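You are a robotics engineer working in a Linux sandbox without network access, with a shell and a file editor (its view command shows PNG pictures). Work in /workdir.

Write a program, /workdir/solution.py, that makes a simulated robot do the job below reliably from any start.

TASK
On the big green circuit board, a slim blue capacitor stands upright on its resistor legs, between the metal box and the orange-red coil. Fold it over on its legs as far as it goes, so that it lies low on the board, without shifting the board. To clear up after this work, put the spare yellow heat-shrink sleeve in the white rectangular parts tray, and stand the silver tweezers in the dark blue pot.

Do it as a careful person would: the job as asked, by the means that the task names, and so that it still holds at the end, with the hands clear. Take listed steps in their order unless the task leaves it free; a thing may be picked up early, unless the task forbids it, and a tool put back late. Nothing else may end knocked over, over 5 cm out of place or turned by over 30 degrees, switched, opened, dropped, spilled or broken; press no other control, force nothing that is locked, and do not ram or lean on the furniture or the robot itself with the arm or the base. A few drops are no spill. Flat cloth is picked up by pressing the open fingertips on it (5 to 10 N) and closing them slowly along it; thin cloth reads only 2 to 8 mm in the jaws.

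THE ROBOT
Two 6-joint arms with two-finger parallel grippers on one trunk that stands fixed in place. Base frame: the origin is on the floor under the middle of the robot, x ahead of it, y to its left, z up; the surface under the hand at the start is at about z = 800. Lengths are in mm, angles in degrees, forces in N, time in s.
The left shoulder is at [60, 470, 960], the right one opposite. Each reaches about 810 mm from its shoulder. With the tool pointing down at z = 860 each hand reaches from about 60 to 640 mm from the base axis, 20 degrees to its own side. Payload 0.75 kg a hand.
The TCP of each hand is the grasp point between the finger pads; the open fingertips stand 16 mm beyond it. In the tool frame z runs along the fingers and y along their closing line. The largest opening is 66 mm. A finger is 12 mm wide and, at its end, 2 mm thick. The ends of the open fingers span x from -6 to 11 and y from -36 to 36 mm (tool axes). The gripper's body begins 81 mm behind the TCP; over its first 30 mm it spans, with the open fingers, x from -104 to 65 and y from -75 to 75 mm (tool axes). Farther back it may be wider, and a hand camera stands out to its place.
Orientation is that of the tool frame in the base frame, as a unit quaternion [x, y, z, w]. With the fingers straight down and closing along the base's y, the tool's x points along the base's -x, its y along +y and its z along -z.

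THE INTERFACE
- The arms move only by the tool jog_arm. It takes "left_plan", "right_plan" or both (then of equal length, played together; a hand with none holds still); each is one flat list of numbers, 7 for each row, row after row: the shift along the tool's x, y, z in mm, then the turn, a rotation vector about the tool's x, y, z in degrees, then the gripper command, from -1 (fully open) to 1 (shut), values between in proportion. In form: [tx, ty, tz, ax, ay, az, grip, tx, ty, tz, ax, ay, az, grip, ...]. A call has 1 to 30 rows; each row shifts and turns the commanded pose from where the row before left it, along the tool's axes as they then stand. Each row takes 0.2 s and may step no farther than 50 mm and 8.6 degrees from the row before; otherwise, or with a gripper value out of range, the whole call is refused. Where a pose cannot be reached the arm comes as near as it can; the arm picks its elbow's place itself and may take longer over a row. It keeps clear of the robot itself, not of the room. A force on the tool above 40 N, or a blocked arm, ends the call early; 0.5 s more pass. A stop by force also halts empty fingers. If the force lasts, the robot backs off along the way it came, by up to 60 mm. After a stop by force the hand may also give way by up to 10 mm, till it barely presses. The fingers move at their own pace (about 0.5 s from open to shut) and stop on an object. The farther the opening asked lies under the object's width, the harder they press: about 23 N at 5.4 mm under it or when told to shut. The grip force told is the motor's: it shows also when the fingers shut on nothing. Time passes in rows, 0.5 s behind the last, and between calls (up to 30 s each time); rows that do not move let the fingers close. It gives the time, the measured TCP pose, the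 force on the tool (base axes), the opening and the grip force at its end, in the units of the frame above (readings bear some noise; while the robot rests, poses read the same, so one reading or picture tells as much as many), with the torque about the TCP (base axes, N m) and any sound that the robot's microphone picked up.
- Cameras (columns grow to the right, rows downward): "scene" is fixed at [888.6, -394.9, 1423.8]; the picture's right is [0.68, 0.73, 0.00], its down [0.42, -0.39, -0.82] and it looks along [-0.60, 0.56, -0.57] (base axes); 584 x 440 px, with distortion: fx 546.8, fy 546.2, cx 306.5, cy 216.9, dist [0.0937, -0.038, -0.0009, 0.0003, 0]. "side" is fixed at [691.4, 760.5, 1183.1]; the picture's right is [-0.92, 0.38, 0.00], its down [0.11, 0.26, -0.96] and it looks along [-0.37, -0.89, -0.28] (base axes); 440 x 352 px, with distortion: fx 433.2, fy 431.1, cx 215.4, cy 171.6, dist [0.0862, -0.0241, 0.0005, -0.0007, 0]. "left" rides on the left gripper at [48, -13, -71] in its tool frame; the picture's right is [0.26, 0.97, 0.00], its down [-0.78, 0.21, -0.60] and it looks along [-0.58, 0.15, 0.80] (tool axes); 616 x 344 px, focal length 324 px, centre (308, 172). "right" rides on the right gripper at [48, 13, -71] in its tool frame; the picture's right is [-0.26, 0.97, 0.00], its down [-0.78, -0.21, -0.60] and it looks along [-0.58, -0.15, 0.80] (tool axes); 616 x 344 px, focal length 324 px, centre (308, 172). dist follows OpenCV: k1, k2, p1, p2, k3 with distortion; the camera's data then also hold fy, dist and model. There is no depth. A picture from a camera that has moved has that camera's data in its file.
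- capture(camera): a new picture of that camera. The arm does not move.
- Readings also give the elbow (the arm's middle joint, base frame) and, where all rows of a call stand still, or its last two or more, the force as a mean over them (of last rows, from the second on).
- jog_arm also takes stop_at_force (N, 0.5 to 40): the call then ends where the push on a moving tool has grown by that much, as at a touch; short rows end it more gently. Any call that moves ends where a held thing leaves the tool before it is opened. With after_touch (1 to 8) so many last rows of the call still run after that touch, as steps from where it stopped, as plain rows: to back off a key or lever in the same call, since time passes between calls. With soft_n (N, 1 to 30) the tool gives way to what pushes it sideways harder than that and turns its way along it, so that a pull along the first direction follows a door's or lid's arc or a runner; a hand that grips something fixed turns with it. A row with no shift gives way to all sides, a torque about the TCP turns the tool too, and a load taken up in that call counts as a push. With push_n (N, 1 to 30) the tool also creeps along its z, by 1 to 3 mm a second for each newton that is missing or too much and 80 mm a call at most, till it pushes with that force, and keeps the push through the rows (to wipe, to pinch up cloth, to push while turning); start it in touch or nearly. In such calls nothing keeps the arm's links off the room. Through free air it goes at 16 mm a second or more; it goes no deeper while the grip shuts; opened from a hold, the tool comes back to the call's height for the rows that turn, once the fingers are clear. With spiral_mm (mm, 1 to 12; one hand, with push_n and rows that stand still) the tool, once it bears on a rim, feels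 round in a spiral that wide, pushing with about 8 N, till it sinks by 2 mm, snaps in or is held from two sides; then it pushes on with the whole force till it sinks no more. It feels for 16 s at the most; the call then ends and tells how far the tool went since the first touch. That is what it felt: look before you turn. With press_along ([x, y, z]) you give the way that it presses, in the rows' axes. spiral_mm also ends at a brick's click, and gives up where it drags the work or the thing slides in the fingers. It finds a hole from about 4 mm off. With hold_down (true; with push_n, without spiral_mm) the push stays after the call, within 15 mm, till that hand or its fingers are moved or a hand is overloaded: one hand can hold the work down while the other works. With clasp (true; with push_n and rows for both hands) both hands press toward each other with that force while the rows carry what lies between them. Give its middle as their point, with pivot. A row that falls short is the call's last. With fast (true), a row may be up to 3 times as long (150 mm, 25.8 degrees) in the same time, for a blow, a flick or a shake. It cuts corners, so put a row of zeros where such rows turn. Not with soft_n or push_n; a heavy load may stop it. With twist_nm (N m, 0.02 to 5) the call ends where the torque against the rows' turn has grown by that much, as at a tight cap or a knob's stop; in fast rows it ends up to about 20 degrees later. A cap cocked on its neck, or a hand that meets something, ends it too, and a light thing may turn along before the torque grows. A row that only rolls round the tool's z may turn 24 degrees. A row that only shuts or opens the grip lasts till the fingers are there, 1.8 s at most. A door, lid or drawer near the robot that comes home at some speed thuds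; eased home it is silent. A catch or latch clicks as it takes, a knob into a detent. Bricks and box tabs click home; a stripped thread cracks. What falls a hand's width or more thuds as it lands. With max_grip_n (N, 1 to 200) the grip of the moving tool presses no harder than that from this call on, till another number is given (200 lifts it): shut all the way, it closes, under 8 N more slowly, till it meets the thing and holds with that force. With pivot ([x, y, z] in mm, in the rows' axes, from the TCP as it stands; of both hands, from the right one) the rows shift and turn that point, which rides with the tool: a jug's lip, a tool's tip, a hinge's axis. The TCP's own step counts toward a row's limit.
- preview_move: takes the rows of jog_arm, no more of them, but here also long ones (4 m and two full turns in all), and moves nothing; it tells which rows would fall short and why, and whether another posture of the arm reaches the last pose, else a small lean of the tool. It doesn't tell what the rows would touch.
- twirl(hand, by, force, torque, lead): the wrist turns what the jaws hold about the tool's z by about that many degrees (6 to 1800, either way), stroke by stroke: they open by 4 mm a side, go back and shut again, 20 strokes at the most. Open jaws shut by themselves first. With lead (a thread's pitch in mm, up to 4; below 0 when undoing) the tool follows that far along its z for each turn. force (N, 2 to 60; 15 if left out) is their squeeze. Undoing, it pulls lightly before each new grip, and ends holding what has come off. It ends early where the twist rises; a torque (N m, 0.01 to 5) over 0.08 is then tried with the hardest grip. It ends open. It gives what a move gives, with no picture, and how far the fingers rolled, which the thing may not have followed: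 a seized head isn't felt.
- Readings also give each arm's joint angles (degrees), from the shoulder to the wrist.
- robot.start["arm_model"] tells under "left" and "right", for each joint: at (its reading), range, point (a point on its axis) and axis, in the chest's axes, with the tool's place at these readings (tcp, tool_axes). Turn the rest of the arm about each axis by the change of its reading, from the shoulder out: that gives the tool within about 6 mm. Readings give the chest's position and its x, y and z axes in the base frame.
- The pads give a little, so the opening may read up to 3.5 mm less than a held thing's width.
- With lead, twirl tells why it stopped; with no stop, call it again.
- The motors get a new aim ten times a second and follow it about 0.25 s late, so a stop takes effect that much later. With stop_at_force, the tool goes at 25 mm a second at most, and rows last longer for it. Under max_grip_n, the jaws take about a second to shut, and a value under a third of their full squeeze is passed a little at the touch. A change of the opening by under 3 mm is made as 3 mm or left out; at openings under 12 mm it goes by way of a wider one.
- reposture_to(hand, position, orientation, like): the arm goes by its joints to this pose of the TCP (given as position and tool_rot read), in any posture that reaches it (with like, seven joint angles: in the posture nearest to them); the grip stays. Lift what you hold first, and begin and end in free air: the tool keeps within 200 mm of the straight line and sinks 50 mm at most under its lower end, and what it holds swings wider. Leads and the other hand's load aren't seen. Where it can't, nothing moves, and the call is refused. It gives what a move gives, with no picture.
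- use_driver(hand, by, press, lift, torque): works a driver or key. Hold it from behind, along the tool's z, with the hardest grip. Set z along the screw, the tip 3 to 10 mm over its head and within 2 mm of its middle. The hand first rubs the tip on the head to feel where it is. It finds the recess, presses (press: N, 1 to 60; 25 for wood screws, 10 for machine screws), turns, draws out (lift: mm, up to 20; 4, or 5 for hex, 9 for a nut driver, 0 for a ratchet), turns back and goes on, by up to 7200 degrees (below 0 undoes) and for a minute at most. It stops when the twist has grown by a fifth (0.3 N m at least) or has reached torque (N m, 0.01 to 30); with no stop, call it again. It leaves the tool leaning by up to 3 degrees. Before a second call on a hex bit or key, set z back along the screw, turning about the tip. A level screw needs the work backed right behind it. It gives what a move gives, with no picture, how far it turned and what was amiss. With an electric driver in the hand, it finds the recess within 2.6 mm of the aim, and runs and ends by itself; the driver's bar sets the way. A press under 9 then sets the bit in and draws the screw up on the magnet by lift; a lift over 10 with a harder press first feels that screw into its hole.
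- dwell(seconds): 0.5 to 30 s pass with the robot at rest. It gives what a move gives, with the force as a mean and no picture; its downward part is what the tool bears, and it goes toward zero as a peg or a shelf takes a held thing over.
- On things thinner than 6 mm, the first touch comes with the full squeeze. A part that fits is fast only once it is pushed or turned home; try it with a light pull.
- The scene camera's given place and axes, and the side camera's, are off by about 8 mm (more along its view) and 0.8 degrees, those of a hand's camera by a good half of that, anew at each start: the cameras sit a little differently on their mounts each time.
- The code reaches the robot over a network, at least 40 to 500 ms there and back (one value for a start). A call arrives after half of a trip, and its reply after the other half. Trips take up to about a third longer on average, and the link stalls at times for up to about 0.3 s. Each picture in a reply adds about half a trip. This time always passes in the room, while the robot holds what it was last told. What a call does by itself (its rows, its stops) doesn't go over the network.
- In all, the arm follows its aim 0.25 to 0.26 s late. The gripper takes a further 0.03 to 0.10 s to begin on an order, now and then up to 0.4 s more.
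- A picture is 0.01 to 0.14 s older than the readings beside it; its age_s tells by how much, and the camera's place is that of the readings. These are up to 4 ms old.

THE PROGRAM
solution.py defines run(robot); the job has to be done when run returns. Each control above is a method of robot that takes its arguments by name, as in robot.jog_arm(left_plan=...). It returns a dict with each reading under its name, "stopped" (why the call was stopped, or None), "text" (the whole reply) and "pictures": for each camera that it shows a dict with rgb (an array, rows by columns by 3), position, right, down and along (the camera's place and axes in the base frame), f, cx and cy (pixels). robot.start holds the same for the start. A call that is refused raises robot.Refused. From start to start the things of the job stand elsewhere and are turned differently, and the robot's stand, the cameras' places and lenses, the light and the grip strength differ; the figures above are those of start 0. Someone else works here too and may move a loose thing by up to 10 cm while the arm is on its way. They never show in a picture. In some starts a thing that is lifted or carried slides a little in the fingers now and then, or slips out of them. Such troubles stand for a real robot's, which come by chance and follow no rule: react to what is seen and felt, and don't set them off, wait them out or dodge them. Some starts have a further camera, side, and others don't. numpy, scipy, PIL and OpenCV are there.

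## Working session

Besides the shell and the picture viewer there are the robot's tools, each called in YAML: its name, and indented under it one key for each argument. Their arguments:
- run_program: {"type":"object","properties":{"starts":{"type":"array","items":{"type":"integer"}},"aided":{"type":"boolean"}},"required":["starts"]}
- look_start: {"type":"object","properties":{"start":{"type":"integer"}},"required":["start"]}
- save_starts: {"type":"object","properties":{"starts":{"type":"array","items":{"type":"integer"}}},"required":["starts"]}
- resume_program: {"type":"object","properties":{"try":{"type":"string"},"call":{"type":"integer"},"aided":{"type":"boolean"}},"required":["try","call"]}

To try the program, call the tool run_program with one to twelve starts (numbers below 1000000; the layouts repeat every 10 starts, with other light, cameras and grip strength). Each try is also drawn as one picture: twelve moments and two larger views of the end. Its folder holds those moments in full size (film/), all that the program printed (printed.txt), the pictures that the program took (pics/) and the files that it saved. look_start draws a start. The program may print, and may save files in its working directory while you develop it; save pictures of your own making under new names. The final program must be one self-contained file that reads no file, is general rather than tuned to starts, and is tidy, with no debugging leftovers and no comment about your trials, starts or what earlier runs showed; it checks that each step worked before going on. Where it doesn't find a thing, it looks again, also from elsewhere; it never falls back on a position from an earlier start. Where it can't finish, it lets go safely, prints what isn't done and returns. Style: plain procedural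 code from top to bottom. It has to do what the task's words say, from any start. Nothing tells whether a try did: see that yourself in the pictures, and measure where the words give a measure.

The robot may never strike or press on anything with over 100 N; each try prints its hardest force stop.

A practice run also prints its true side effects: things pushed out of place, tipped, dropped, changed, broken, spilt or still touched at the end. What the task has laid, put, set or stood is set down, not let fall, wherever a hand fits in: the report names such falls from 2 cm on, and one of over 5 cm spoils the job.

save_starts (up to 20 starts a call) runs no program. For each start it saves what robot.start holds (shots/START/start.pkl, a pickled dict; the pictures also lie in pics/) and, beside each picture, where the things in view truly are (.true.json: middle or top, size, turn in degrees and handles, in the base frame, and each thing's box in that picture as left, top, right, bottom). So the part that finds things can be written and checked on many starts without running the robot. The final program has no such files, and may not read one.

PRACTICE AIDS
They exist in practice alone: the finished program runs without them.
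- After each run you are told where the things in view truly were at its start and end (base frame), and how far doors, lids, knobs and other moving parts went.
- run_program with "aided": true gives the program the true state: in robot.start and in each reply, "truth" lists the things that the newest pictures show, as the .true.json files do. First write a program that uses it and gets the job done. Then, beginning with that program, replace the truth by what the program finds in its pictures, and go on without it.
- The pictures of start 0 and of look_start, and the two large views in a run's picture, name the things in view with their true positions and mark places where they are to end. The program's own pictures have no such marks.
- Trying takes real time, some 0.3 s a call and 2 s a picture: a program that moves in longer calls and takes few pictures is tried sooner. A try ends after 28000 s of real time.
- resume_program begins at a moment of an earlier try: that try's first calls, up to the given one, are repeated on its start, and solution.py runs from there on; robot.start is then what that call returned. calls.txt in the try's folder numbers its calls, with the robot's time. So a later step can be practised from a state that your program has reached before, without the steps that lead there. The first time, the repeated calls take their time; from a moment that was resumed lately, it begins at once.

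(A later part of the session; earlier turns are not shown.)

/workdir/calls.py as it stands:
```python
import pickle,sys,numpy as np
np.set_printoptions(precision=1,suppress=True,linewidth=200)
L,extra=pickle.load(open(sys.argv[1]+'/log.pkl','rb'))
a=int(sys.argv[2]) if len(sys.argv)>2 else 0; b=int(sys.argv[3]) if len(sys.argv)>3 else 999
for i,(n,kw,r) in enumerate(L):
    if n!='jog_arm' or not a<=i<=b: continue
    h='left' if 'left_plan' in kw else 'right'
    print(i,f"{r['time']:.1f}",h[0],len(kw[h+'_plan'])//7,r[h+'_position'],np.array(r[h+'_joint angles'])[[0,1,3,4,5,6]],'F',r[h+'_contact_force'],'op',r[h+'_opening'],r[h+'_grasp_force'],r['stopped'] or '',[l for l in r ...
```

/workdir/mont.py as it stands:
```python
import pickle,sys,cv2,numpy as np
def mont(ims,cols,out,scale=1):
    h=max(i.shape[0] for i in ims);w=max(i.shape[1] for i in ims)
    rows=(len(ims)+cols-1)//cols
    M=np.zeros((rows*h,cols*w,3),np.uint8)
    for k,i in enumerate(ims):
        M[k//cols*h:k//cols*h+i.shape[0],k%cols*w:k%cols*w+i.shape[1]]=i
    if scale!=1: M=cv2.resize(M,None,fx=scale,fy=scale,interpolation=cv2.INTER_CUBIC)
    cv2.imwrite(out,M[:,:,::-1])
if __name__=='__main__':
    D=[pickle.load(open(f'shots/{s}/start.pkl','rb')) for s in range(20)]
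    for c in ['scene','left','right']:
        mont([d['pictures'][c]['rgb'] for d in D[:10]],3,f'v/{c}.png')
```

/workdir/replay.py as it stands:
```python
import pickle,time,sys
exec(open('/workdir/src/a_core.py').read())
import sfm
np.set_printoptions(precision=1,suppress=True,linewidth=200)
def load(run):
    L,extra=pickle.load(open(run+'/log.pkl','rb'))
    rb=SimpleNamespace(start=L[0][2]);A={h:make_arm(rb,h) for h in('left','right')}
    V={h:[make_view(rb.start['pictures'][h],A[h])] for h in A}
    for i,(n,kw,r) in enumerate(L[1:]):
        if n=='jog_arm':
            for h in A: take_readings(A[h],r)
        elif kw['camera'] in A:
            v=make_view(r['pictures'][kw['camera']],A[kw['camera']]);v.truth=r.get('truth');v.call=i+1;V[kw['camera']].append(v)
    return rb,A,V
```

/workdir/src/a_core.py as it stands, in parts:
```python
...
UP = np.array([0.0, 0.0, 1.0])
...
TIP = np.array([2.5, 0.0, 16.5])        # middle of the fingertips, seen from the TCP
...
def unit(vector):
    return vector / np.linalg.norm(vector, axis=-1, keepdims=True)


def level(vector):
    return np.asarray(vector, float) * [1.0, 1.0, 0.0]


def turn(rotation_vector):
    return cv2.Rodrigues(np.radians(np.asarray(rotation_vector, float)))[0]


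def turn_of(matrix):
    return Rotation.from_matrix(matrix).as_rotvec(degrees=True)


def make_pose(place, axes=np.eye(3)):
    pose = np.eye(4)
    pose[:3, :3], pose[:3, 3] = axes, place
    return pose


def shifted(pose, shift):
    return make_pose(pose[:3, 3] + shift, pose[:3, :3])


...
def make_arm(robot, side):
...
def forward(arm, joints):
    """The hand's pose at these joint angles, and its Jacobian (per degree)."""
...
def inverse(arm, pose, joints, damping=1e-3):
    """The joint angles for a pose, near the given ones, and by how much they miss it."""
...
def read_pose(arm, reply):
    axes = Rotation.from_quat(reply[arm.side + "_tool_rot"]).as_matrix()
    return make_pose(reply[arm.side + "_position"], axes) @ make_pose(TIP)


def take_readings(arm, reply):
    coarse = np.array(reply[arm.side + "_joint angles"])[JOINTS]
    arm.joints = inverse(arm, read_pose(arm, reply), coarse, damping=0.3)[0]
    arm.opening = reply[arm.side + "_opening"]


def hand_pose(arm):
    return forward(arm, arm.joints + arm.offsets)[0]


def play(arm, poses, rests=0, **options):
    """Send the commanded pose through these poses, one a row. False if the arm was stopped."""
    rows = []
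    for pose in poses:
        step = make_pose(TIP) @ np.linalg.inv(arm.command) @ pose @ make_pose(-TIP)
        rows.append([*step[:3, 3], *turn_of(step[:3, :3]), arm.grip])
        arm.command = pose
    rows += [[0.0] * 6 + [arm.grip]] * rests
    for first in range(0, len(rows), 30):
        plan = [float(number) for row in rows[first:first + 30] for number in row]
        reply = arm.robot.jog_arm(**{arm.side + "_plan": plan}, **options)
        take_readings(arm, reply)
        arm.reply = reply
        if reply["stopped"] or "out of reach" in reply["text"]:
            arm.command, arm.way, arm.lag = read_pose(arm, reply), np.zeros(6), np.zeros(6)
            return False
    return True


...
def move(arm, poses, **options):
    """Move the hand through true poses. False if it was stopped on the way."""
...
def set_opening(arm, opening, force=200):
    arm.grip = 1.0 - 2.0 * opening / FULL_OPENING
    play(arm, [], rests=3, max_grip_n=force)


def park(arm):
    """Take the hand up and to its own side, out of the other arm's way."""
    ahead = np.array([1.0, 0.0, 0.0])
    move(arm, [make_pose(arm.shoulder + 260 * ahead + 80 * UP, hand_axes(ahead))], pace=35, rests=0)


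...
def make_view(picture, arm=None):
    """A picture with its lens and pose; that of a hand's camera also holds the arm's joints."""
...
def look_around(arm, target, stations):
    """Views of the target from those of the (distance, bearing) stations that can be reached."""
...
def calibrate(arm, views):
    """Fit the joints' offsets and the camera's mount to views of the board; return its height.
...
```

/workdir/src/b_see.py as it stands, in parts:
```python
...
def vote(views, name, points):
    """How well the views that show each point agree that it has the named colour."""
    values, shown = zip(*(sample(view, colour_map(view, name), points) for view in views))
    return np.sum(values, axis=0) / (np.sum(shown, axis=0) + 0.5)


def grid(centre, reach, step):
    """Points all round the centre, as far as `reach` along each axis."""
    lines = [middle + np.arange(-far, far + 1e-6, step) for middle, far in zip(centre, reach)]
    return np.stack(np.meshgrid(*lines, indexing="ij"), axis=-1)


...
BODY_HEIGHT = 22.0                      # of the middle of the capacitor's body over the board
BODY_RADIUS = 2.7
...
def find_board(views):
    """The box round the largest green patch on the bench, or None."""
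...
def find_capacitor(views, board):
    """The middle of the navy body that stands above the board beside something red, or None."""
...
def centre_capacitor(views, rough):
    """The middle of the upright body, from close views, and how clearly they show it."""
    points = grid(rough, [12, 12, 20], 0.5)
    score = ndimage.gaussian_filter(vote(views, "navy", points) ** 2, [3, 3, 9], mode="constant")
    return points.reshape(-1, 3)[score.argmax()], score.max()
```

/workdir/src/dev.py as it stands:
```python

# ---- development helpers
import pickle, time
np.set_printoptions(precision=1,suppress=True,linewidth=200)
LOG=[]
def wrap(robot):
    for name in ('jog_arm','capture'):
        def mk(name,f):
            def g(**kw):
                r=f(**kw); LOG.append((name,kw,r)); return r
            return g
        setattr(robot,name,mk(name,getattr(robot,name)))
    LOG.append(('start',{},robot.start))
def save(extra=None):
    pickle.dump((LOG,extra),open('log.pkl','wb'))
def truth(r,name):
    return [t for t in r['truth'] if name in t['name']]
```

run_program:
  starts: [0,1]
  aided: true

```text
start 0: the program ran to its end; ended at 53 s after 36 calls; force stops 0; side effects: none; picture: runs/009_start0/film.png
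truly, at the start (base frame, mm): upright blue capacitor middle [663.0, 161.0, 824.0], turned to -0.0 degrees (shut 0.0, open 68.0); wide heat-shrink sleeve middle [410.0, 270.0, 803.0], turned -90.0 degrees; white parts tray top [380.0, 150.0, 803.0], turned -90.0 degrees; curved tweezers middle [357.0, 31.0, 801.0], turned 173.0 degrees; tool pot middle [443.0, -106.0, 840.0], turned 17.0 degrees; tweezers leaf middle [357.0, 31.0, 805.0], turned to 5.0 degrees (shut 5.0, open 0.0); cement resistor middle [362.0, 150.0, 806.0], turned -96.0 degrees; cement resistor middle [386.0, 150.0, 806.0], turned -82.0 degrees; one-amp ceramic fuse middle [416.0, 166.0, 806.0], turned -90.0 degrees; white parts tray middle [380.0, 150.0, 807.0], turned -90.0 degrees; two-amp ceramic fuse middle [410.0, 136.0, 806.0], turned -70.0 degrees; fine heat-shrink sleeve middle [510.0, -2.0, 803.0], turned -15.0 degrees; wide heat-shrink sleeve middle [534.0, -72.0, 805.0], turned -80.0 degrees; thin heat-shrink sleeve middle [538.0, -2.0, 803.0], turned -70.0 degrees; solid-core audio wire middle [581.0, -122.0, 803.0], turned -90.0 degrees; processor chip middle [600.0, 8.0, 811.0], turned -90.0 degrees
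truly, at the end (base frame, mm): upright blue capacitor middle [686.0, 161.0, 813.0], turned to 68.0 degrees (shut 0.0, open 68.0); wide heat-shrink sleeve middle [410.0, 270.0, 803.0], turned -90.0 degrees; white parts tray top [380.0, 150.0, 803.0], turned -90.0 degrees; curved tweezers middle [357.0, 31.0, 801.0], turned 173.0 degrees; tool pot middle [443.0, -106.0, 840.0], turned 17.0 degrees; video chip middle [615.0, 174.0, 811.0], turned -91.0 degrees; channel switch middle [732.0, 159.0, 810.0], slid to 0.0 (shut 0.0, open 5.0); hue trimmer wheel middle [663.0, 100.0, 810.0], turned to 0.0 degrees (shut -130.0, open 130.0); phase trimmer wheel middle [641.0, 101.0, 810.0], turned to 0.0 degrees (shut -130.0, open 130.0); console circuit board middle [647.0, 80.0, 819.0], turned -91.0 degrees; ram one memory chip middle [673.0, 65.0, 811.0], turned -91.0 degrees; ram two memory chip middle [653.0, 66.0, 811.0], turned -91.0 degrees; bus buffer chip middle [633.0, 71.0, 811.0], turned -91.0 degrees; blue bench mat middle [675.0, 20.0, 801.0], turned -90.0 degrees; processor chip middle [602.0, 10.0, 811.0], turned -91.0 degrees; reset button middle [651.0, -43.0, 814.0], slid to -0.0 (shut 0.0, open 2.0)
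truly, parts that move: upright blue capacitor turns from 0 (shut) to 68 (open) degrees: -0 at the start, -0 to 68 on the way, 68 at the end; tweezers leaf turns from 5 (shut) to 0 (open) degrees: 5 at the start, 5 to 5 on the way, 5 at the end; phase trimmer wheel turns from -130 (shut) to 130 (open) degrees: -0 at the start, -0 to -0 on the way, 0 at the end; hue trimmer wheel turns from -130 (shut) to 130 (open) degrees: -0 at the start, -0 to -0 on the way, 0 at the end; channel switch slides from 0 (shut) to 5 (open) mm: 0 at the start, 0 to 0 on the way, 0 at the end; reset button slides from 0 (shut) to 2 (open) mm: -0 at the start, -0 to -0 on the way, -0 at the end; fume fan switch slides from 0 (shut) to 12 (open) mm: 0 at the start, 0 to 0 on the way, 0 at the end
capacitor score 0.2599742669342689 0.03736083454922306
[665.  171.5 829.5] 0.3830423199781313 806.2942702179072
ahead [100.  -0.   0.]
lean 35.0 [ 27.5  58.   45.1  -9.   40.6 -55.7]
p0 [658.2 174.7 857.9] err [-0.4  0.2 -0.3] F [-19.4, 11.7, 0.9] None (-0.0, [663.0, 157.0, 806.0])
(10, 44, 6) [668.5 174.  845.4] err [-2.1 -0.5 -5.8] F [-24.0, 12.3, 2.6] None (4.5, [664.0, 157.0, 806.0])
(30, 40, 7) [680.7 171.7 837. ] err [-2.6 -2.8 -6.1] F [-26.1, 11.9, 1.9] None (20.1, [668.0, 158.0, 806.0])
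(68, 36, 8) [698.3 170.8 822. ] err [ 0.7 -3.7 -0.8] F [-24.2, 10.4, 6.4] None (62.3, [669.0, 158.0, 806.0])
(68, 36, 16) [700.3 170.6 819.1] err [ 2.7 -3.9 -3.8] F [14.0, -8.8, 12.8] None (68.0, [669.0, 158.0, 806.0])
up [681.3 174.  871.5] err None F [27.6, -13.8, -3.5] None (68.0, [669.0, 158.0, 806.0])

start 1: the program crashed; ended at 68 s after 34 calls; force stops 0; side effects: audio stack is still touched; main board is still touched; picture: runs/009_start1/film.png
truly, at the start (base frame, mm): upright blue capacitor middle [663.0, 161.0, 824.0], turned to -0.0 degrees (shut 0.0, open 68.0); wide heat-shrink sleeve middle [410.0, 270.0, 803.0], turned -90.0 degrees; white parts tray top [380.0, 150.0, 803.0], turned -90.0 degrees; curved tweezers middle [336.0, 26.0, 801.0], turned -164.0 degrees; tool pot middle [374.0, -86.0, 840.0], turned -68.0 degrees; tweezers leaf middle [335.0, 26.0, 805.0], turned to 5.0 degrees (shut 5.0, open 0.0); one-amp ceramic fuse middle [416.0, 166.0, 806.0], turned -90.0 degrees; cement resistor middle [386.0, 150.0, 806.0], turned -82.0 degrees; cement resistor middle [362.0, 150.0, 806.0], turned -96.0 degrees; white parts tray middle [380.0, 150.0, 807.0], turned -90.0 degrees; two-amp ceramic fuse middle [410.0, 136.0, 806.0], turned -70.0 degrees; flux brush middle [559.0, 395.0, 807.0], turned -28.0 degrees; video chip middle [609.0, 172.0, 811.0], turned -90.0 degrees; thin heat-shrink sleeve middle [538.0, -2.0, 803.0], turned -70.0 degrees; wide heat-shrink sleeve middle [534.0, -72.0, 805.0], turned -80.0 degrees; solvent dish middle [650.0, 435.0, 815.0], turned -90.0 degrees
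truly, at the end (base frame, mm): upright blue capacitor middle [695.0, 160.0, 818.0], turned to 47.6 degrees (shut 0.0, open 68.0); wide heat-shrink sleeve middle [410.0, 270.0, 803.0], turned -90.0 degrees; white parts tray top [380.0, 150.0, 803.0], turned -90.0 degrees; curved tweezers middle [336.0, 26.0, 801.0], turned -164.0 degrees; tool pot middle [374.0, -86.0, 840.0], turned -68.0 degrees; video chip middle [628.0, 175.0, 811.0], turned -94.0 degrees; hue trimmer wheel middle [672.0, 99.0, 810.0], turned to 0.0 degrees (shut -130.0, open 130.0); console circuit board middle [656.0, 80.0, 819.0], turned -94.0 degrees; phase trimmer wheel middle [650.0, 101.0, 810.0], turned to 0.0 degrees (shut -130.0, open 130.0); ram one memory chip middle [681.0, 64.0, 811.0], turned -94.0 degrees; ram two memory chip middle [661.0, 66.0, 811.0], turned -94.0 degrees; bus buffer chip middle [641.0, 71.0, 811.0], turned -94.0 degrees; blue bench mat middle [675.0, 20.0, 801.0], turned -90.0 degrees; console shell screw middle [810.0, 264.0, 810.0], turned 70.0 degrees; processor chip middle [608.0, 12.0, 811.0], turned -94.0 degrees; console shell screw middle [831.0, 279.0, 810.0], turned -10.0 degrees
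truly, parts that move: upright blue capacitor turns from 0 (shut) to 68 (open) degrees: -0 at the start, -0 to 47.6 on the way, 47.6 at the end; tweezers leaf turns from 5 (shut) to 0 (open) degrees: 5 at the start, 5 to 5 on the way, 5 at the end; phase trimmer wheel turns from -130 (shut) to 130 (open) degrees: -0 at the start, -0 to -0 on the way, 0 at the end; board power switch slides from 0 (shut) to 6 (open) mm: 0 at the start, 0 to 0 on the way, 0 at the end; hue trimmer wheel turns from -130 (shut) to 130 (open) degrees: -0 at the start, -0 to -0 on the way, 0 at the end; channel switch slides from 0 (shut) to 5 (open) mm: 0 at the start, 0 to 0 on the way, 0 at the end
capacitor score 0.1554094624759367 0.027381436125013266
[670.4 170.3 827.5] 0.3192691780050292 804.7620506557674
ahead [100.    1.5  -0. ]
lean 40.0 [ 28.2  57.8  47.8 -16.6  38.2 -50.6]
p0 [663.1 174.  854.9] err [-0.8  0.8 -1.2] F [-20.8, 10.9, 1.4] None (-0.0, [663.0, 157.0, 806.0])
(10, 44, 6) [673.2 172.8 841.6] err [-2.8 -0.6 -7.6] F [-21.2, 11.0, 3.1] None (3.2, [665.0, 157.0, 806.0])
(30, 40, 7) [687.2 171.9 835. ] err [-1.4 -1.7 -6.1] F [-26.8, 14.4, 1.1] None (8.5, [676.0, 157.0, 806.0])
(68, 36, 8) [707.3 169.  829.2] err [ 4.3 -4.8  8.4] F [-15.7, 7.5, 10.0] None (38.6, [681.0, 157.0, 806.0])
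(68, 36, 16) [711.3 173.7 825.6] err [ 8.3 -0.1  4.7] F [-9.5, 5.5, 10.6] None (47.6, [681.0, 157.0, 806.0])
Traceback (most recent call last):
  File "solution.py", line 503, in run
    try: go(robot)
         ~~^^^^^^^
  File "solution.py", line 525, in go
    move(arm,[shifted(P(68,36),50*UP-15*ahead)],rests=2,pace=10);tell(robot,arm,'up')
    ~~~~^^^^^^^^^^^^^^^^^^^^^^^^^^^^^^^^^^^^^^^^^^^^^^^^^^^^^^^^
  File "solution.py", line 203, in move
    return move_joints(arm, waypoints, **options)
  File "solution.py", line 185, in move_joints
    if not play(arm, poses, rests):
           ~~~~^^^^^^^^^^^^^^^^^^^
  File "solution.py", line 149, in play
    reply = arm.robot.jog_arm(**{arm.side + "_plan": plan}, **options)
  File "solution.py", line 473, in g
    r=f(**kw); LOG.append((name,kw,r)); return r
Refused: row 1 steps farther than a row can; nothing moved
```

```bash
cd /workdir && python3 - <<'E'
s=open('src/a_core.py').read()
old=s[s.index("    for pose in poses:\n        step = make_pose(TIP)"):s.index("    rows += [[0.0] * 6")]
new='''    for pose in poses:
        step = make_pose(TIP) @ np.linalg.inv(arm.command) @ pose @ make_pose(-TIP)
        shift, swing = step[:3, 3], turn_of(step[:3, :3])
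        count = int(max(np.linalg.norm(shift) / 48, np.linalg.norm(swing) / 8.4)) + 1
        rows += [[*(shift @ turn(swing * done / count) / count), *(swing / count), arm.grip] for done in range(count)]
        arm.command = pose
'''
s=s.replace(old,new)
open('src/a_core.py','w').write(s)
E
cat > t10.py <<'E'
exec(open('replay.py').read())
for run in sys.argv[1:]:
  L,_=pickle.load(open('runs/'+run+'/log.pkl','rb'))
  rb=SimpleNamespace(start=L[0][2]);A={h:make_arm(rb,h) for h in('left','right')};R=[];np.set_printoptions(precision=2)
  for i,(n,kw,r) in enumerate(L):
    if n!='jog_arm': continue
    h='left' if 'left_plan' in kw else 'right';a=A[h]
    for row in np.reshape(kw[h+'_plan'],(-1,7)):
        a.command=a.command@make_pose(-TIP)@make_pose(row[:3],turn(row[3:6]))@make_pose(TIP)
    old=a.joints;take_readings(a,r);qc=inverse(a,a.command,a.joints)[0]
    if r['stopped']: a.command=read_pose(a,r)
    p,J=forward(a,a.joints);F=np.array(r[h+'_contact_force']);Mo=np.array(r[h+'_moment'])+np.cross(-p[:3,:3]@TIP/1000,F)
    tau=J[:3].T@F*57.3/1000+J[3:].T@Mo
    print(i,h[0],'q',a.joints[[1,2,4]].round(),'dq',(a.joints-old)[[0,1,2,4]].round(1),'e',(qc-a.joints)[[0,1,2,4]],'tau',tau[[0,1,2,3,4]],'F',round(np.linalg.norm(F)),r['stopped'] or '')
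E
python3 t10.py 009_start0 006_start7
```

```text
1 r q [-18. 110.  88.] dq [-62.8 -44.7  59.  -14.5] e [ 0.83 -0.86 -0.24 -0.01] tau [ 0.02  0.06 -4.1  -0.03 -2.25] F 14 
2 l q [ 34.  40. 106.] dq [  0.7  35.  -40.4   4.7] e [ 0.33  0.    0.31 -0.12] tau [-0.31  3.08  6.27 -0.22  5.07] F 30 
4 l q [40. 45. 86.] dq [  6.9   5.7   5.  -20.3] e [ 0.24 -0.21  1.26 -0.89] tau [-0.53 -2.58 -2.37 -0.16 -0.91] F 8 
6 l q [ 51.  23. 105.] dq [ -8.9  11.2 -21.4  19.4] e [-0.07  0.31 -0.31  0.05] tau [ 0.02  2.81  4.61 -0.13  4.76] F 26 
8 l q [ 48.  25. 107.] dq [-8.6 -3.   2.1  1.7] e [-0.14 -2.33  1.39 -0.69] tau [0.4  3.11 2.28 0.21 0.86] F 9 
10 l q [51. 46. 74.] dq [ -3.3   3.1  20.3 -32.9] e [-0.09 -1.62  0.61 -0.15] tau [ 0.07 -2.53 -5.27  0.08 -4.05] F 22 
12 l q [59. 25. 84.] dq [  4.7   7.3 -20.5   9.8] e [ 0.16  0.04  0.17 -0.28] tau [ 0.01  3.4   5.51 -0.09  5.46] F 29 
14 l q [53. 38. 67.] dq [  2.5  -5.7  13.  -16.4] e [ 0.21 -2.41  0.48 -0.28] tau [-1.22 -2.84 -7.13 -0.23 -6.4 ] F 36 
16 l q [36. 73. 36.] dq [ -1.  -16.4  34.6 -31.5] e [-0.18 -2.25  0.44 -0.38] tau [ 1.77  1.92 -3.42  0.09 -2.76] F 22 
17 l q [36. 73. 36.] dq [-0.2 -0.   0.   0. ] e [-0.03 -2.22  0.43 -0.4 ] tau [ 0.82  2.74 -2.15  0.02 -2.21] F 18 
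18 l q [42. 67. 35.] dq [-1.   5.8 -5.4 -0.9] e [-0.18  0.1  -0.18 -0.11] tau [0.11 0.54 4.47 0.13 3.03] F 19 
19 l q [46. 63. 36.] dq [-0.8  3.5 -4.6  1.1] e [-0.23  0.15 -0.35  0.32] tau [-0.94  1.04  5.04  0.14  3.21] F 23 
22 l q [49. 59. 36.] dq [-0.6  3.3 -3.9  0.5] e [-0.26  0.51 -0.88  0.37] tau [0.01 0.67 5.46 0.17 3.74] F 27 
25 l q [53. 53. 39.] dq [-0.4  3.9 -5.9  2.1] e [-0.45  0.29 -0.26 -0.24] tau [0.78 1.49 5.84 0.3  4.05] F 29 
28 l q [59. 45. 40.] dq [-0.7  5.7 -8.   1.5] e [-0.42  0.18  0.92 -1.28] tau [ 0.89 -1.12  3.5   0.27  3.53] F 27 
31 l q [59. 46. 38.] dq [-0.1 -0.   1.  -2. ] e [-0.36  0.85  1.   -0.18] tau [  1.1  -10.53  -8.6   -0.2   -3.65] F 21 
34 l q [51. 50. 43.] dq [ 0.7 -7.9  4.6  5.1] e [ 0.06 -2.54  0.69 -0.23] tau [ 0.11 -0.2  -5.6  -0.09 -4.9 ] F 31 
1 r q [-18. 110.  88.] dq [-61.  -34.2  52.  -18. ] e [ 0.74 -1.09  0.16 -0.06] tau [ 0.24  0.14 -4.23  0.16 -2.35] F 15 
2 l q [34. 43. 98.] dq [ -7.7  28.2 -38.1   4.4] e [-0.05  0.27 -0.04 -0.31] tau [0.41 3.41 7.08 0.22 5.62] F 31 
4 l q [43. 42. 80.] dq [  6.6   9.   -1.  -17.7] e [ 0.18  0.08  0.17 -0.55] tau [-0.35  3.6   7.19 -0.09  6.05] F 29 
6 l q [41. 48. 81.] dq [-8.4 -1.9  5.9  0.9] e [-0.11 -1.93  0.16 -0.06] tau [ 0.89 -2.73 -7.68  0.25 -6.33] F 33 
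8 l q [37. 51. 82.] dq [-9.2 -4.   2.9  0.7] e [ 0.11 -2.18  0.78 -0.47] tau [ 0.2  -1.49 -6.9   0.04 -6.12] F 31 
10 l q [52. 38. 76.] dq [ -6.3  14.1 -13.1  -5.8] e [-0.04 -0.33  0.71 -0.9 ] tau [ 0.34  3.88  7.4  -0.    6.52] F 32 
12 l q [55. 37. 72.] dq [ 5.1  3.  -0.5 -3.5] e [ 0.2  -0.26  1.41 -1.14] tau [-0.49 -2.45 -1.21 -0.07  0.11] F 4 
14 l q [54. 42. 64.] dq [ 4.3 -0.7  5.1 -8.6] e [ 0.14 -2.25  0.3  -0.19] tau [ 0.55 -2.57 -7.49  0.16 -6.51] F 37 
16 l q [58. 33. 66.] dq [ 2.   3.7 -9.8  1.7] e [ 0.17 -0.58  1.45 -1.37] tau [-1.17  4.54  7.39 -0.18  6.32] F 35 
18 l q [56. 34. 64.] dq [ 0.  -1.2  1.4 -2.1] e [  0.31  -7.66   8.8  -12.02] tau [-0.47  1.34  2.79 -0.01  2.5 ] F 15 stopped in row 4 (left hand): the force on the tool passed its limit at 40 N (the readings are from after the stop); the commanded pose is now the measured one
19 l q [  2. 114.  64.] dq [  3.8 -55.   79.7   0.9] e [ 0.27 -0.56  0.1   0.55] tau [-0.43 -0.33 -4.78 -0.27 -3.21] F 15 
21 l q [ 19. 105.  54.] dq [ -1.1  17.9  -8.3 -10.2] e [ 0.09  1.03 -0.84  0.54] tau [0.7  0.67 4.02 0.21 2.58] F 12 
23 l q [ 10. 102.  67.] dq [13.6 -9.5 -3.4 13. ] e [ 0.08 -0.47 -1.19  0.7 ] tau [-0.44  2.96  1.97 -0.09 -0.31] F 8 
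25 l q [20. 79. 80.] dq [ 10.1   9.9 -22.9  13.1] e [-0.04  1.47 -1.74  0.95] tau [-0.43  1.85  5.94 -0.27  3.5 ] F 20 
27 l q [-18. 110.  89.] dq [-63.9 -38.4  31.    8.6] e [ 0.84 -0.64  0.19  0.63] tau [-0.08 -0.02 -4.46 -0.03 -3.12] F 15 
28 r q [ 38.  25. 112.] dq [ 47.9  55.8 -84.9  23.6] e [ 0.68 -0.17  0.52  0.01] tau [0.09 3.13 5.   0.12 4.82] F 28 
30 r q [42. 36. 88.] dq [  8.3   3.7  11.3 -24.5] e [ 0.38 -0.3   1.33 -0.81] tau [-0.25 -3.51 -2.84 -0.1  -1.1 ] F 9 
32 r q [43. 39. 89.] dq [-10.9   1.4   2.6   1.5] e [ 0.29 -0.24  1.16 -0.41] tau [-0.23 -1.9  -0.7  -0.16  0.18] F 4 
34 r q [36. 46. 89.] dq [-11.1  -6.7   7.   -0.1] e [ 0.27 -2.9   0.97 -0.24] tau [-0.   -1.74 -6.82  0.04 -6.37] F 31 
36 r q [ 4. 94. 81.] dq [ 27.6 -32.6  48.3  -7.7] e [ 0.86 -1.5   0.28  0.03] tau [-0.35 -0.12 -4.88 -0.18 -3.03] F 18 
38 r q [31. 69. 80.] dq [  5.6  27.7 -24.9  -1.7] e [ 0.37  0.1   0.26 -0.58] tau [-0.12  1.48  5.6   0.05  4.15] F 19 
40 r q [-13. 114.  79.] dq [-18.5 -44.1  44.9  -1.1] e [ 0.22 -1.45  0.51  0.18] tau [ 0.39 -0.06 -4.19  0.2  -2.93] F 14 
```

```bash
cd /workdir && cat > e8.py <<'E'
def reaching(arm, place, toward, elbow, drift=0.0, roll=0.0, most=47.0):
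    """The hand at this place, leaning just so far that the elbow is bent by `elbow`."""
    side = np.cross(UP, toward)
    for lean in np.radians(np.arange(10.0, most + 0.01, 0.25)):
        along = unit(np.sin(lean) * toward + drift * side - np.cos(lean) * UP)
        if np.linalg.norm(place - 216 * along - arm.shoulder) < 606 * np.cos(np.radians(elbow / 2)):
            break
    across = unit(side - along * (side @ along))
    return make_pose(place, np.column_stack([np.cross(across, along), across, along]) @ turn(roll * UP)), np.degrees(lean)
def arc(foot, ahead, angle, radius=23.0, gap=BODY_RADIUS+1.5):
    return foot + turn(angle * np.cross(UP, ahead)) @ (radius * UP - gap * ahead)
def tell(robot,arm,tag,goal=None):
    r=robot.capture(camera='side' if 'side' in robot.start['pictures'] else 'scene')
    r2=robot.capture(camera=arm.side)
    c=truth(r,'capac')+truth(r2,'capac');b=truth(r,'processor')+truth(r2,'processor')
    print(tag,hand_pose(arm)[:3,3],'err',None if goal is None else hand_pose(arm)[:3,3]-goal,'q',arm.joints[[1,2,4]],'F',arm.reply[arm.side+'_contact_force'],arm.reply['stopped'],c and (c[0]['now'],c[0]['pivot']),b and b[0]['centre'])
def run(robot):
    wrap(robot)
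    try: go(robot)
    finally: save()
def go(robot):
    left,right=make_arm(robot,'left'),make_arm(robot,'right');arm=left
    V0=[make_view(p,{'left':left,'right':right}.get(k)) for k,p in robot.start['pictures'].items()]
    board=find_board(V0)
    park(right)
    V=[v for v in V0 if v.arm is arm]+look_around(arm,board.place,[(400,0),(330,35),(300,0),(330,-35)])
    z=calibrate(arm,V);board=find_board(V);c=find_capacitor(V,board)
    W=look_around(arm,c,[(175,-20),(170,30),(180,70)])
    z=calibrate(arm,V+W);c,sc=centre_capacitor(W,c);print(c,sc,z)
    board=find_board(V+W)
    side=board.along*np.sign(board.along@(c-board.place));ahead=np.cross(side,UP);print('ahead',ahead*100)
    park(left)
    R=[v for v in V0 if v.arm is right]+look_around(right,board.place,[(480,0),(400,-30),(350,0),(400,35)])
    z=calibrate(right,R);b2=find_board(R)
    pts=grid(b2.place,[160,160,0],1.5)[:,:,0]
    room=ndimage.distance_transform_edt(vote(R,'green',pts)>0.4)*1.5
    far=np.linalg.norm(level(pts-right.shoulder),axis=-1)
    score=np.where((room>8)&(far<712),-np.linalg.norm(pts-b2.place,axis=-1),-1e9)
    spot=pts.reshape(-1,3)[score.argmax()];out=unit(level(spot-right.shoulder))
    pose,lean=reaching(right,spot,out,52);print('spot',spot,spot-b2.place,'lean',lean)
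    move(right,[shifted(pose,110*UP-20*out)],rests=0)
    set_opening(right,0)
    move(right,[shifted(pose,40*UP)],rests=2);move(right,[shifted(pose,12*UP)],rests=3,pace=8);tell(robot,right,'over',spot)
    for d in (5,15,25,35):
        move(right,[shifted(pose,-d*UP)],rests=2,pace=6,free=False);tell(robot,right,d,spot)
    foot=c-BODY_HEIGHT*UP+2.5*side
    drift=np.clip(unit(level(foot-arm.shoulder))@side,-0.16,0.16)
    P=lambda a,r,down=0: reaching(arm,arc(foot,ahead,a,r,2.0)-down*UP,ahead,45+a/40+down/15,drift,-90)[0]
    move(arm,[shifted(P(0,40),-40*ahead+45*UP)],rests=2)
    set_opening(arm,0)
    move(arm,[P(-25,48)],rests=2,pace=12)
    move(arm,[P(-12,40)],rests=3,pace=6);tell(robot,arm,'p0',P(-12,40)[:3,3])
    for path in ([(0,40,0),(10,40,0)],[(20,39,1),(30,38,2)],[(45,37,4),(60,36,6),(68,35,8)],[(68,33,18)]):
        move(arm,[P(*p) for p in path],rests=1,pace=4,free=False);tell(robot,arm,path[-1],P(*path[-1][:2])[:3,3])
    move(arm,[P(68,33),P(68,33,-50)],rests=2,pace=10);tell(robot,arm,'up')
    move(right,[pose,shifted(pose,50*UP)],rests=2,pace=10);tell(robot,right,'up')
E
cat src/a_core.py src/b_see.py src/dev.py e8.py > solution.py
```

```text
(no output)
```

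run_program:
  starts: [1,4]
  aided: true

```text
start 1: the program ran to its end; ended at 128 s after 66 calls; force stops 0; side effects: none; picture: runs/010_start1/film.png
truly, at the start (base frame, mm): upright blue capacitor middle [663.0, 161.0, 824.0], turned to -0.0 degrees (shut 0.0, open 68.0); wide heat-shrink sleeve middle [410.0, 270.0, 803.0], turned -90.0 degrees; white parts tray top [380.0, 150.0, 803.0], turned -90.0 degrees; curved tweezers middle [336.0, 26.0, 801.0], turned -164.0 degrees; tool pot middle [374.0, -86.0, 840.0], turned -68.0 degrees; tweezers leaf middle [335.0, 26.0, 805.0], turned to 5.0 degrees (shut 5.0, open 0.0); one-amp ceramic fuse middle [416.0, 166.0, 806.0], turned -90.0 degrees; cement resistor middle [386.0, 150.0, 806.0], turned -82.0 degrees; cement resistor middle [362.0, 150.0, 806.0], turned -96.0 degrees; white parts tray middle [380.0, 150.0, 807.0], turned -90.0 degrees; two-amp ceramic fuse middle [410.0, 136.0, 806.0], turned -70.0 degrees; flux brush middle [559.0, 395.0, 807.0], turned -28.0 degrees; video chip middle [609.0, 172.0, 811.0], turned -90.0 degrees; thin heat-shrink sleeve middle [538.0, -2.0, 803.0], turned -70.0 degrees; wide heat-shrink sleeve middle [534.0, -72.0, 805.0], turned -80.0 degrees; solvent dish middle [650.0, 435.0, 815.0], turned -90.0 degrees
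truly, at the end (base frame, mm): upright blue capacitor middle [681.0, 161.0, 815.0], turned to 61.5 degrees (shut 0.0, open 68.0); wide heat-shrink sleeve middle [410.0, 270.0, 803.0], turned -90.0 degrees; white parts tray top [380.0, 150.0, 803.0], turned -90.0 degrees; curved tweezers middle [336.0, 26.0, 801.0], turned -164.0 degrees; tool pot middle [374.0, -86.0, 840.0], turned -68.0 degrees; processor chip middle [601.0, 8.0, 811.0], turned -90.0 degrees; board power switch middle [613.0, -44.0, 816.0], slid to 0.0 (shut 0.0, open 6.0); channel switch middle [728.0, 160.0, 810.0], slid to 0.0 (shut 0.0, open 5.0); reset button middle [650.0, -44.0, 814.0], slid to -0.0 (shut 0.0, open 2.0); video chip middle [611.0, 172.0, 811.0], turned -90.0 degrees; hue trimmer wheel middle [660.0, 99.0, 810.0], turned to -0.0 degrees (shut -130.0, open 130.0); wide heat-shrink sleeve middle [535.0, -72.0, 805.0], turned -80.0 degrees; bus buffer chip middle [631.0, 69.0, 811.0], turned -90.0 degrees; console circuit board middle [644.0, 79.0, 819.0], turned -90.0 degrees; phase trimmer wheel middle [638.0, 100.0, 810.0], turned to -0.0 degrees (shut -130.0, open 130.0); ram two memory chip middle [651.0, 65.0, 811.0], turned -90.0 degrees
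truly, parts that move: upright blue capacitor turns from 0 (shut) to 68 (open) degrees: -0 at the start, -0 to 61.5 on the way, 61.5 at the end; tweezers leaf turns from 5 (shut) to 0 (open) degrees: 5 at the start, 5 to 5 on the way, 5 at the end; phase trimmer wheel turns from -130 (shut) to 130 (open) degrees: -0 at the start, -0 to -0 on the way, -0 at the end; board power switch slides from 0 (shut) to 6 (open) mm: 0 at the start, 0 to 0 on the way, 0 at the end; hue trimmer wheel turns from -130 (shut) to 130 (open) degrees: -0 at the start, -0 to -0 on the way, -0 at the end; channel switch slides from 0 (shut) to 5 (open) mm: 0 at the start, 0 to 0 on the way, 0 at the end; reset button slides from 0 (shut) to 2 (open) mm: -0 at the start, -0 to -0 on the way, -0 at the end
capacitor score 0.15956316431359086 0.027063768570757204
[671.1 170.5 827.5] 0.32241640334631977 804.6630152743916
ahead [100.    1.4  -0. ]
spot [597.2  -5.5 805.5] [-59.5 -71.5   0. ] lean 47.0
over [593.6  -5.8 812.6] err [-3.6 -0.2  7.1] q [54.  60.2 20.7] F [4.8, 3.1, 4.6] None (-0.0, [663.0, 157.0, 806.0]) [600.0, 8.0, 811.0]
5 [598.7  -2.9 808.7] err [1.5 2.7 3.2] q [55.3 58.9 19.4] F [-13.9, -10.0, 8.6] None (-0.0, [663.0, 157.0, 806.0]) [600.0, 8.0, 811.0]
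15 [600.1  -0.8 808.9] err [2.9 4.7 3.4] q [55.5 59.2 17.8] F [-3.0, -3.7, 12.7] None (-0.0, [663.0, 157.0, 806.0]) [600.0, 8.0, 811.0]
25 [602.4   2.5 809.2] err [5.2 8.1 3.7] q [56.  58.9 16.3] F [-0.2, 1.9, 16.5] None (0.0, [663.0, 157.0, 806.0]) [600.0, 8.0, 811.0]
35 [603.1   6.  809.2] err [ 6.  11.5  3.7] q [56.5 58.5 15.3] F [-16.9, -10.7, 18.6] None (-0.0, [663.0, 157.0, 806.0]) [600.0, 8.0, 811.0]
p0 [658.7 176.1 838.9] err [-2.   3.2 -5.3] q [50.  56.1 45.1] F [-5.5, 2.6, 5.1] None (-0.0, [664.0, 157.0, 806.0]) [600.0, 8.0, 811.0]
(10, 40, 0) [673.7 171.3 844.9] err [-2.3 -1.8 -0.3] q [50.5 56.  40.2] F [-16.0, 8.5, 5.4] None (4.0, [664.0, 157.0, 806.0]) [600.0, 8.0, 811.0]
(30, 38, 2) [687.7 169.1 840.7] err [-0.6 -4.1  1.3] q [51.7 56.9 33.8] F [-1.3, -1.6, 7.0] None (24.8, [664.0, 157.0, 806.0]) [600.0, 8.0, 811.0]
(68, 35, 8) [706.1 168.9 825.3] err [ 3.4 -4.6  4.9] q [54.8 57.5 25.4] F [2.9, -3.3, 10.4] None (60.3, [664.0, 157.0, 806.0]) [600.0, 8.0, 811.0]
(68, 33, 18) [707.8 167.8 825.3] err [ 7.  -5.6  5.6] q [54.9 58.1 23.8] F [4.8, -6.1, 14.2] None (61.4, [665.0, 157.0, 806.0]) [601.0, 8.0, 811.0]
up [701.3 172.9 872.2] err None q [50.7 54.  35.3] F [-3.5, 0.9, -8.6] None (61.5, [665.0, 157.0, 806.0]) [601.0, 8.0, 811.0]
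up [598.3  -6.6 862.1] err None q [49.8 58.9 25.1] F [-0.9, -0.3, -8.5] None (61.5, [665.0, 157.0, 806.0]) [601.0, 8.0, 811.0]

start 4: the program ran to its end; ended at 93 s after 64 calls; force stops 2, the hardest at 40 N; side effects: none; picture: runs/010_start4/film.png
truly, at the start (base frame, mm): upright blue capacitor middle [663.0, 211.0, 824.0], turned to -0.0 degrees (shut 0.0, open 68.0); wide heat-shrink sleeve middle [410.0, 320.0, 803.0], turned -90.0 degrees; white parts tray top [380.0, 200.0, 803.0], turned -90.0 degrees; curved tweezers middle [363.0, 93.0, 801.0], turned 153.0 degrees; tool pot middle [357.0, -18.0, 840.0], turned 47.0 degrees; tweezers leaf middle [363.0, 93.0, 805.0], turned to 5.0 degrees (shut 5.0, open 0.0); cement resistor middle [362.0, 200.0, 806.0], turned -96.0 degrees; two-amp ceramic fuse middle [410.0, 186.0, 806.0], turned -70.0 degrees; cement resistor middle [386.0, 200.0, 806.0], turned -82.0 degrees; white parts tray middle [380.0, 200.0, 807.0], turned -90.0 degrees; wide heat-shrink sleeve middle [534.0, -22.0, 805.0], turned -80.0 degrees; one-amp ceramic fuse middle [416.0, 216.0, 806.0], turned -90.0 degrees; thin heat-shrink sleeve middle [538.0, 48.0, 803.0], turned -70.0 degrees; solid-core audio wire middle [581.0, -72.0, 803.0], turned -90.0 degrees; test cartridge middle [546.0, -190.0, 809.0], turned -90.0 degrees; processor chip middle [600.0, 58.0, 811.0], turned -90.0 degrees
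truly, at the end (base frame, mm): upright blue capacitor middle [681.0, 211.0, 814.0], turned to 64.0 degrees (shut 0.0, open 68.0); wide heat-shrink sleeve middle [410.0, 320.0, 803.0], turned -90.0 degrees; white parts tray top [380.0, 200.0, 803.0], turned -90.0 degrees; curved tweezers middle [363.0, 93.0, 801.0], turned 153.0 degrees; tool pot middle [357.0, -18.0, 840.0], turned 47.0 degrees; board power switch middle [612.0, 6.0, 816.0], slid to 0.0 (shut 0.0, open 6.0); wide heat-shrink sleeve middle [534.0, -22.0, 805.0], turned -80.0 degrees; thin heat-shrink sleeve middle [538.0, 48.0, 803.0], turned -70.0 degrees; processor chip middle [600.0, 58.0, 811.0], turned -90.0 degrees; channel switch middle [727.0, 210.0, 810.0], slid to 0.0 (shut 0.0, open 5.0); reset button middle [649.0, 6.0, 814.0], slid to -0.0 (shut 0.0, open 2.0); solid-core audio wire middle [581.0, -72.0, 803.0], turned -90.0 degrees; hue trimmer wheel middle [659.0, 149.0, 810.0], turned to -0.0 degrees (shut -130.0, open 130.0); console circuit board middle [644.0, 129.0, 819.0], turned -90.0 degrees; video chip middle [610.0, 222.0, 811.0], turned -90.0 degrees; phase trimmer wheel middle [637.0, 150.0, 810.0], turned to -0.0 degrees (shut -130.0, open 130.0)
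truly, parts that move: upright blue capacitor turns from 0 (shut) to 68 (open) degrees: -0 at the start, -0 to 64 on the way, 64 at the end; tweezers leaf turns from 5 (shut) to 0 (open) degrees: 5 at the start, 5 to 5 on the way, 5 at the end; phase trimmer wheel turns from -130 (shut) to 130 (open) degrees: -0 at the start, -0 to -0 on the way, -0 at the end; board power switch slides from 0 (shut) to 6 (open) mm: 0 at the start, 0 to 0 on the way, 0 at the end; hue trimmer wheel turns from -130 (shut) to 130 (open) degrees: -0 at the start, -0 to -0 on the way, -0 at the end; channel switch slides from 0 (shut) to 5 (open) mm: 0 at the start, 0 to 0 on the way, 0 at the end; reset button slides from 0 (shut) to 2 (open) mm: -0 at the start, -0 to -0 on the way, -0 at the end
capacitor score 0.27228505058861974 0.04475356105694443
[662.2 205.4 820.5] 0.2245996858632926 805.5523497787367
ahead [100.   -2.4   0. ]
spot [577.5  17.5 805.5] [ -73. -115.    0.] lean 47.0
over [584.1  20.6 830.5] err [ 6.6  3.1 25. ] q [54.  57.9 20.5] F [2.3, 2.3, 4.9] None (-0.0, [663.0, 207.0, 806.0]) [600.0, 58.0, 811.0]
5 [579.9  20.  810.6] err [2.4 2.5 5.1] q [55.3 59.4 18. ] F [6.3, 4.2, 7.4] None (-0.0, [663.0, 207.0, 806.0]) [600.0, 58.0, 811.0]
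15 [581.5  22.1 810.4] err [4.  4.6 4.9] q [55.6 59.5 16.5] F [-2.1, -3.3, 12.0] None (-0.0, [663.0, 207.0, 806.0]) [600.0, 58.0, 811.0]
25 [585.6  27.8 810.5] err [ 8.1 10.3  5. ] q [56.8 57.7 15.6] F [-13.2, -11.7, 10.5] None (-0.0, [663.0, 207.0, 806.0]) [600.0, 58.0, 811.0]
35 [588.8  27.1 810.6] err [11.3  9.6  5.1] q [57.  57.8 14.5] F [-10.3, -9.1, 16.1] None (-0.0, [663.0, 207.0, 806.0]) [600.0, 58.0, 811.0]
p0 [651.9 208.  835.8] err [-0.  -0.1 -1.4] q [48.3 57.9 45.3] F [2.5, -1.8, 5.2] None (-0.0, [663.0, 207.0, 806.0]) [600.0, 58.0, 811.0]
(10, 40, 0) [665.9 206.  842.3] err [-1.3 -1.8  4. ] q [47.7 59.4 39.4] F [-1.9, 0.2, 3.8] None (16.8, [664.0, 207.0, 806.0]) [600.0, 58.0, 811.0]
(30, 38, 2) [682.2 203.9 841.5] err [ 2.8 -3.5  9.1] q [49.  58.8 34.6] F [-1.9, 0.3, 7.8] None (31.1, [664.0, 207.0, 806.0]) [600.0, 58.0, 811.0]
(68, 35, 8) [698.  201.5 820.1] err [ 4.1 -5.6  6.6] q [51.9 59.8 25.8] F [4.0, -3.6, 6.8] None (61.6, [664.0, 207.0, 806.0]) [600.0, 58.0, 811.0]
(68, 33, 18) [698.6 200.6 817.3] err [ 6.5 -6.5  4.6] q [52.  60.6 24.1] F [1.9, -2.2, 9.9] None (64.0, [664.0, 207.0, 806.0]) [600.0, 58.0, 811.0]
up [693.4 206.8 874.8] err None q [47.2 57.  35.3] F [0.9, -0.8, -9.1] None (64.0, [664.0, 207.0, 806.0]) [600.0, 58.0, 811.0]
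up [580.   18.2 854.6] err None q [51.5 56.9 26. ] F [3.4, 1.7, -9.1] None (64.0, [664.0, 207.0, 806.0]) [600.0, 58.0, 811.0]
```

```bash
cd /workdir && cat > t6.py <<'E'
exec(open('replay.py').read())
from mont import mont
ims=[]
for run in sys.argv[1:]:
    L,_=pickle.load(open(run+'/log.pkl','rb'))
    H=[r['pictures']['left']['rgb'] for n,kw,r in L if n=='capture' and kw['camera']=='left']
    ims+=[h[0:220,200:440] for h in H[-5:]]
mont(ims,5,'v/a.png',1.6)
E
python3 t6.py runs/010_start1 runs/010_start4 runs/009_start0; python3 calls.py runs/010_start4 | grep -i stopped | cut -c1-330
```

```text
12 23.7 l 13 [605.2, 185.2, 886.9] [27.9 63.6 17.8 -0.9 92.  33.1] F [12.7, -7.5, -0.1] op 65.9 0.1 stopped in row 10 (left hand): the force on the tool passed its limit at 40 N (the readings are from after the stop); the commanded pose is now the measured one ['stops so far: 1, the hardest at 40 N']
13 25.0 l 12 [599.9, 188.3, 892.5] [27.9 63.1 17.6 -1.  94.1 33.9] F [-23.6, 13.2, -3.6] op 65.9 0.0 stopped in row 3 (left hand): the force on the tool passed its limit at 40 N (the readings are from after the stop); the commanded pose is now the measured one ['stops so far: 2, the hardest at 40 N']
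```

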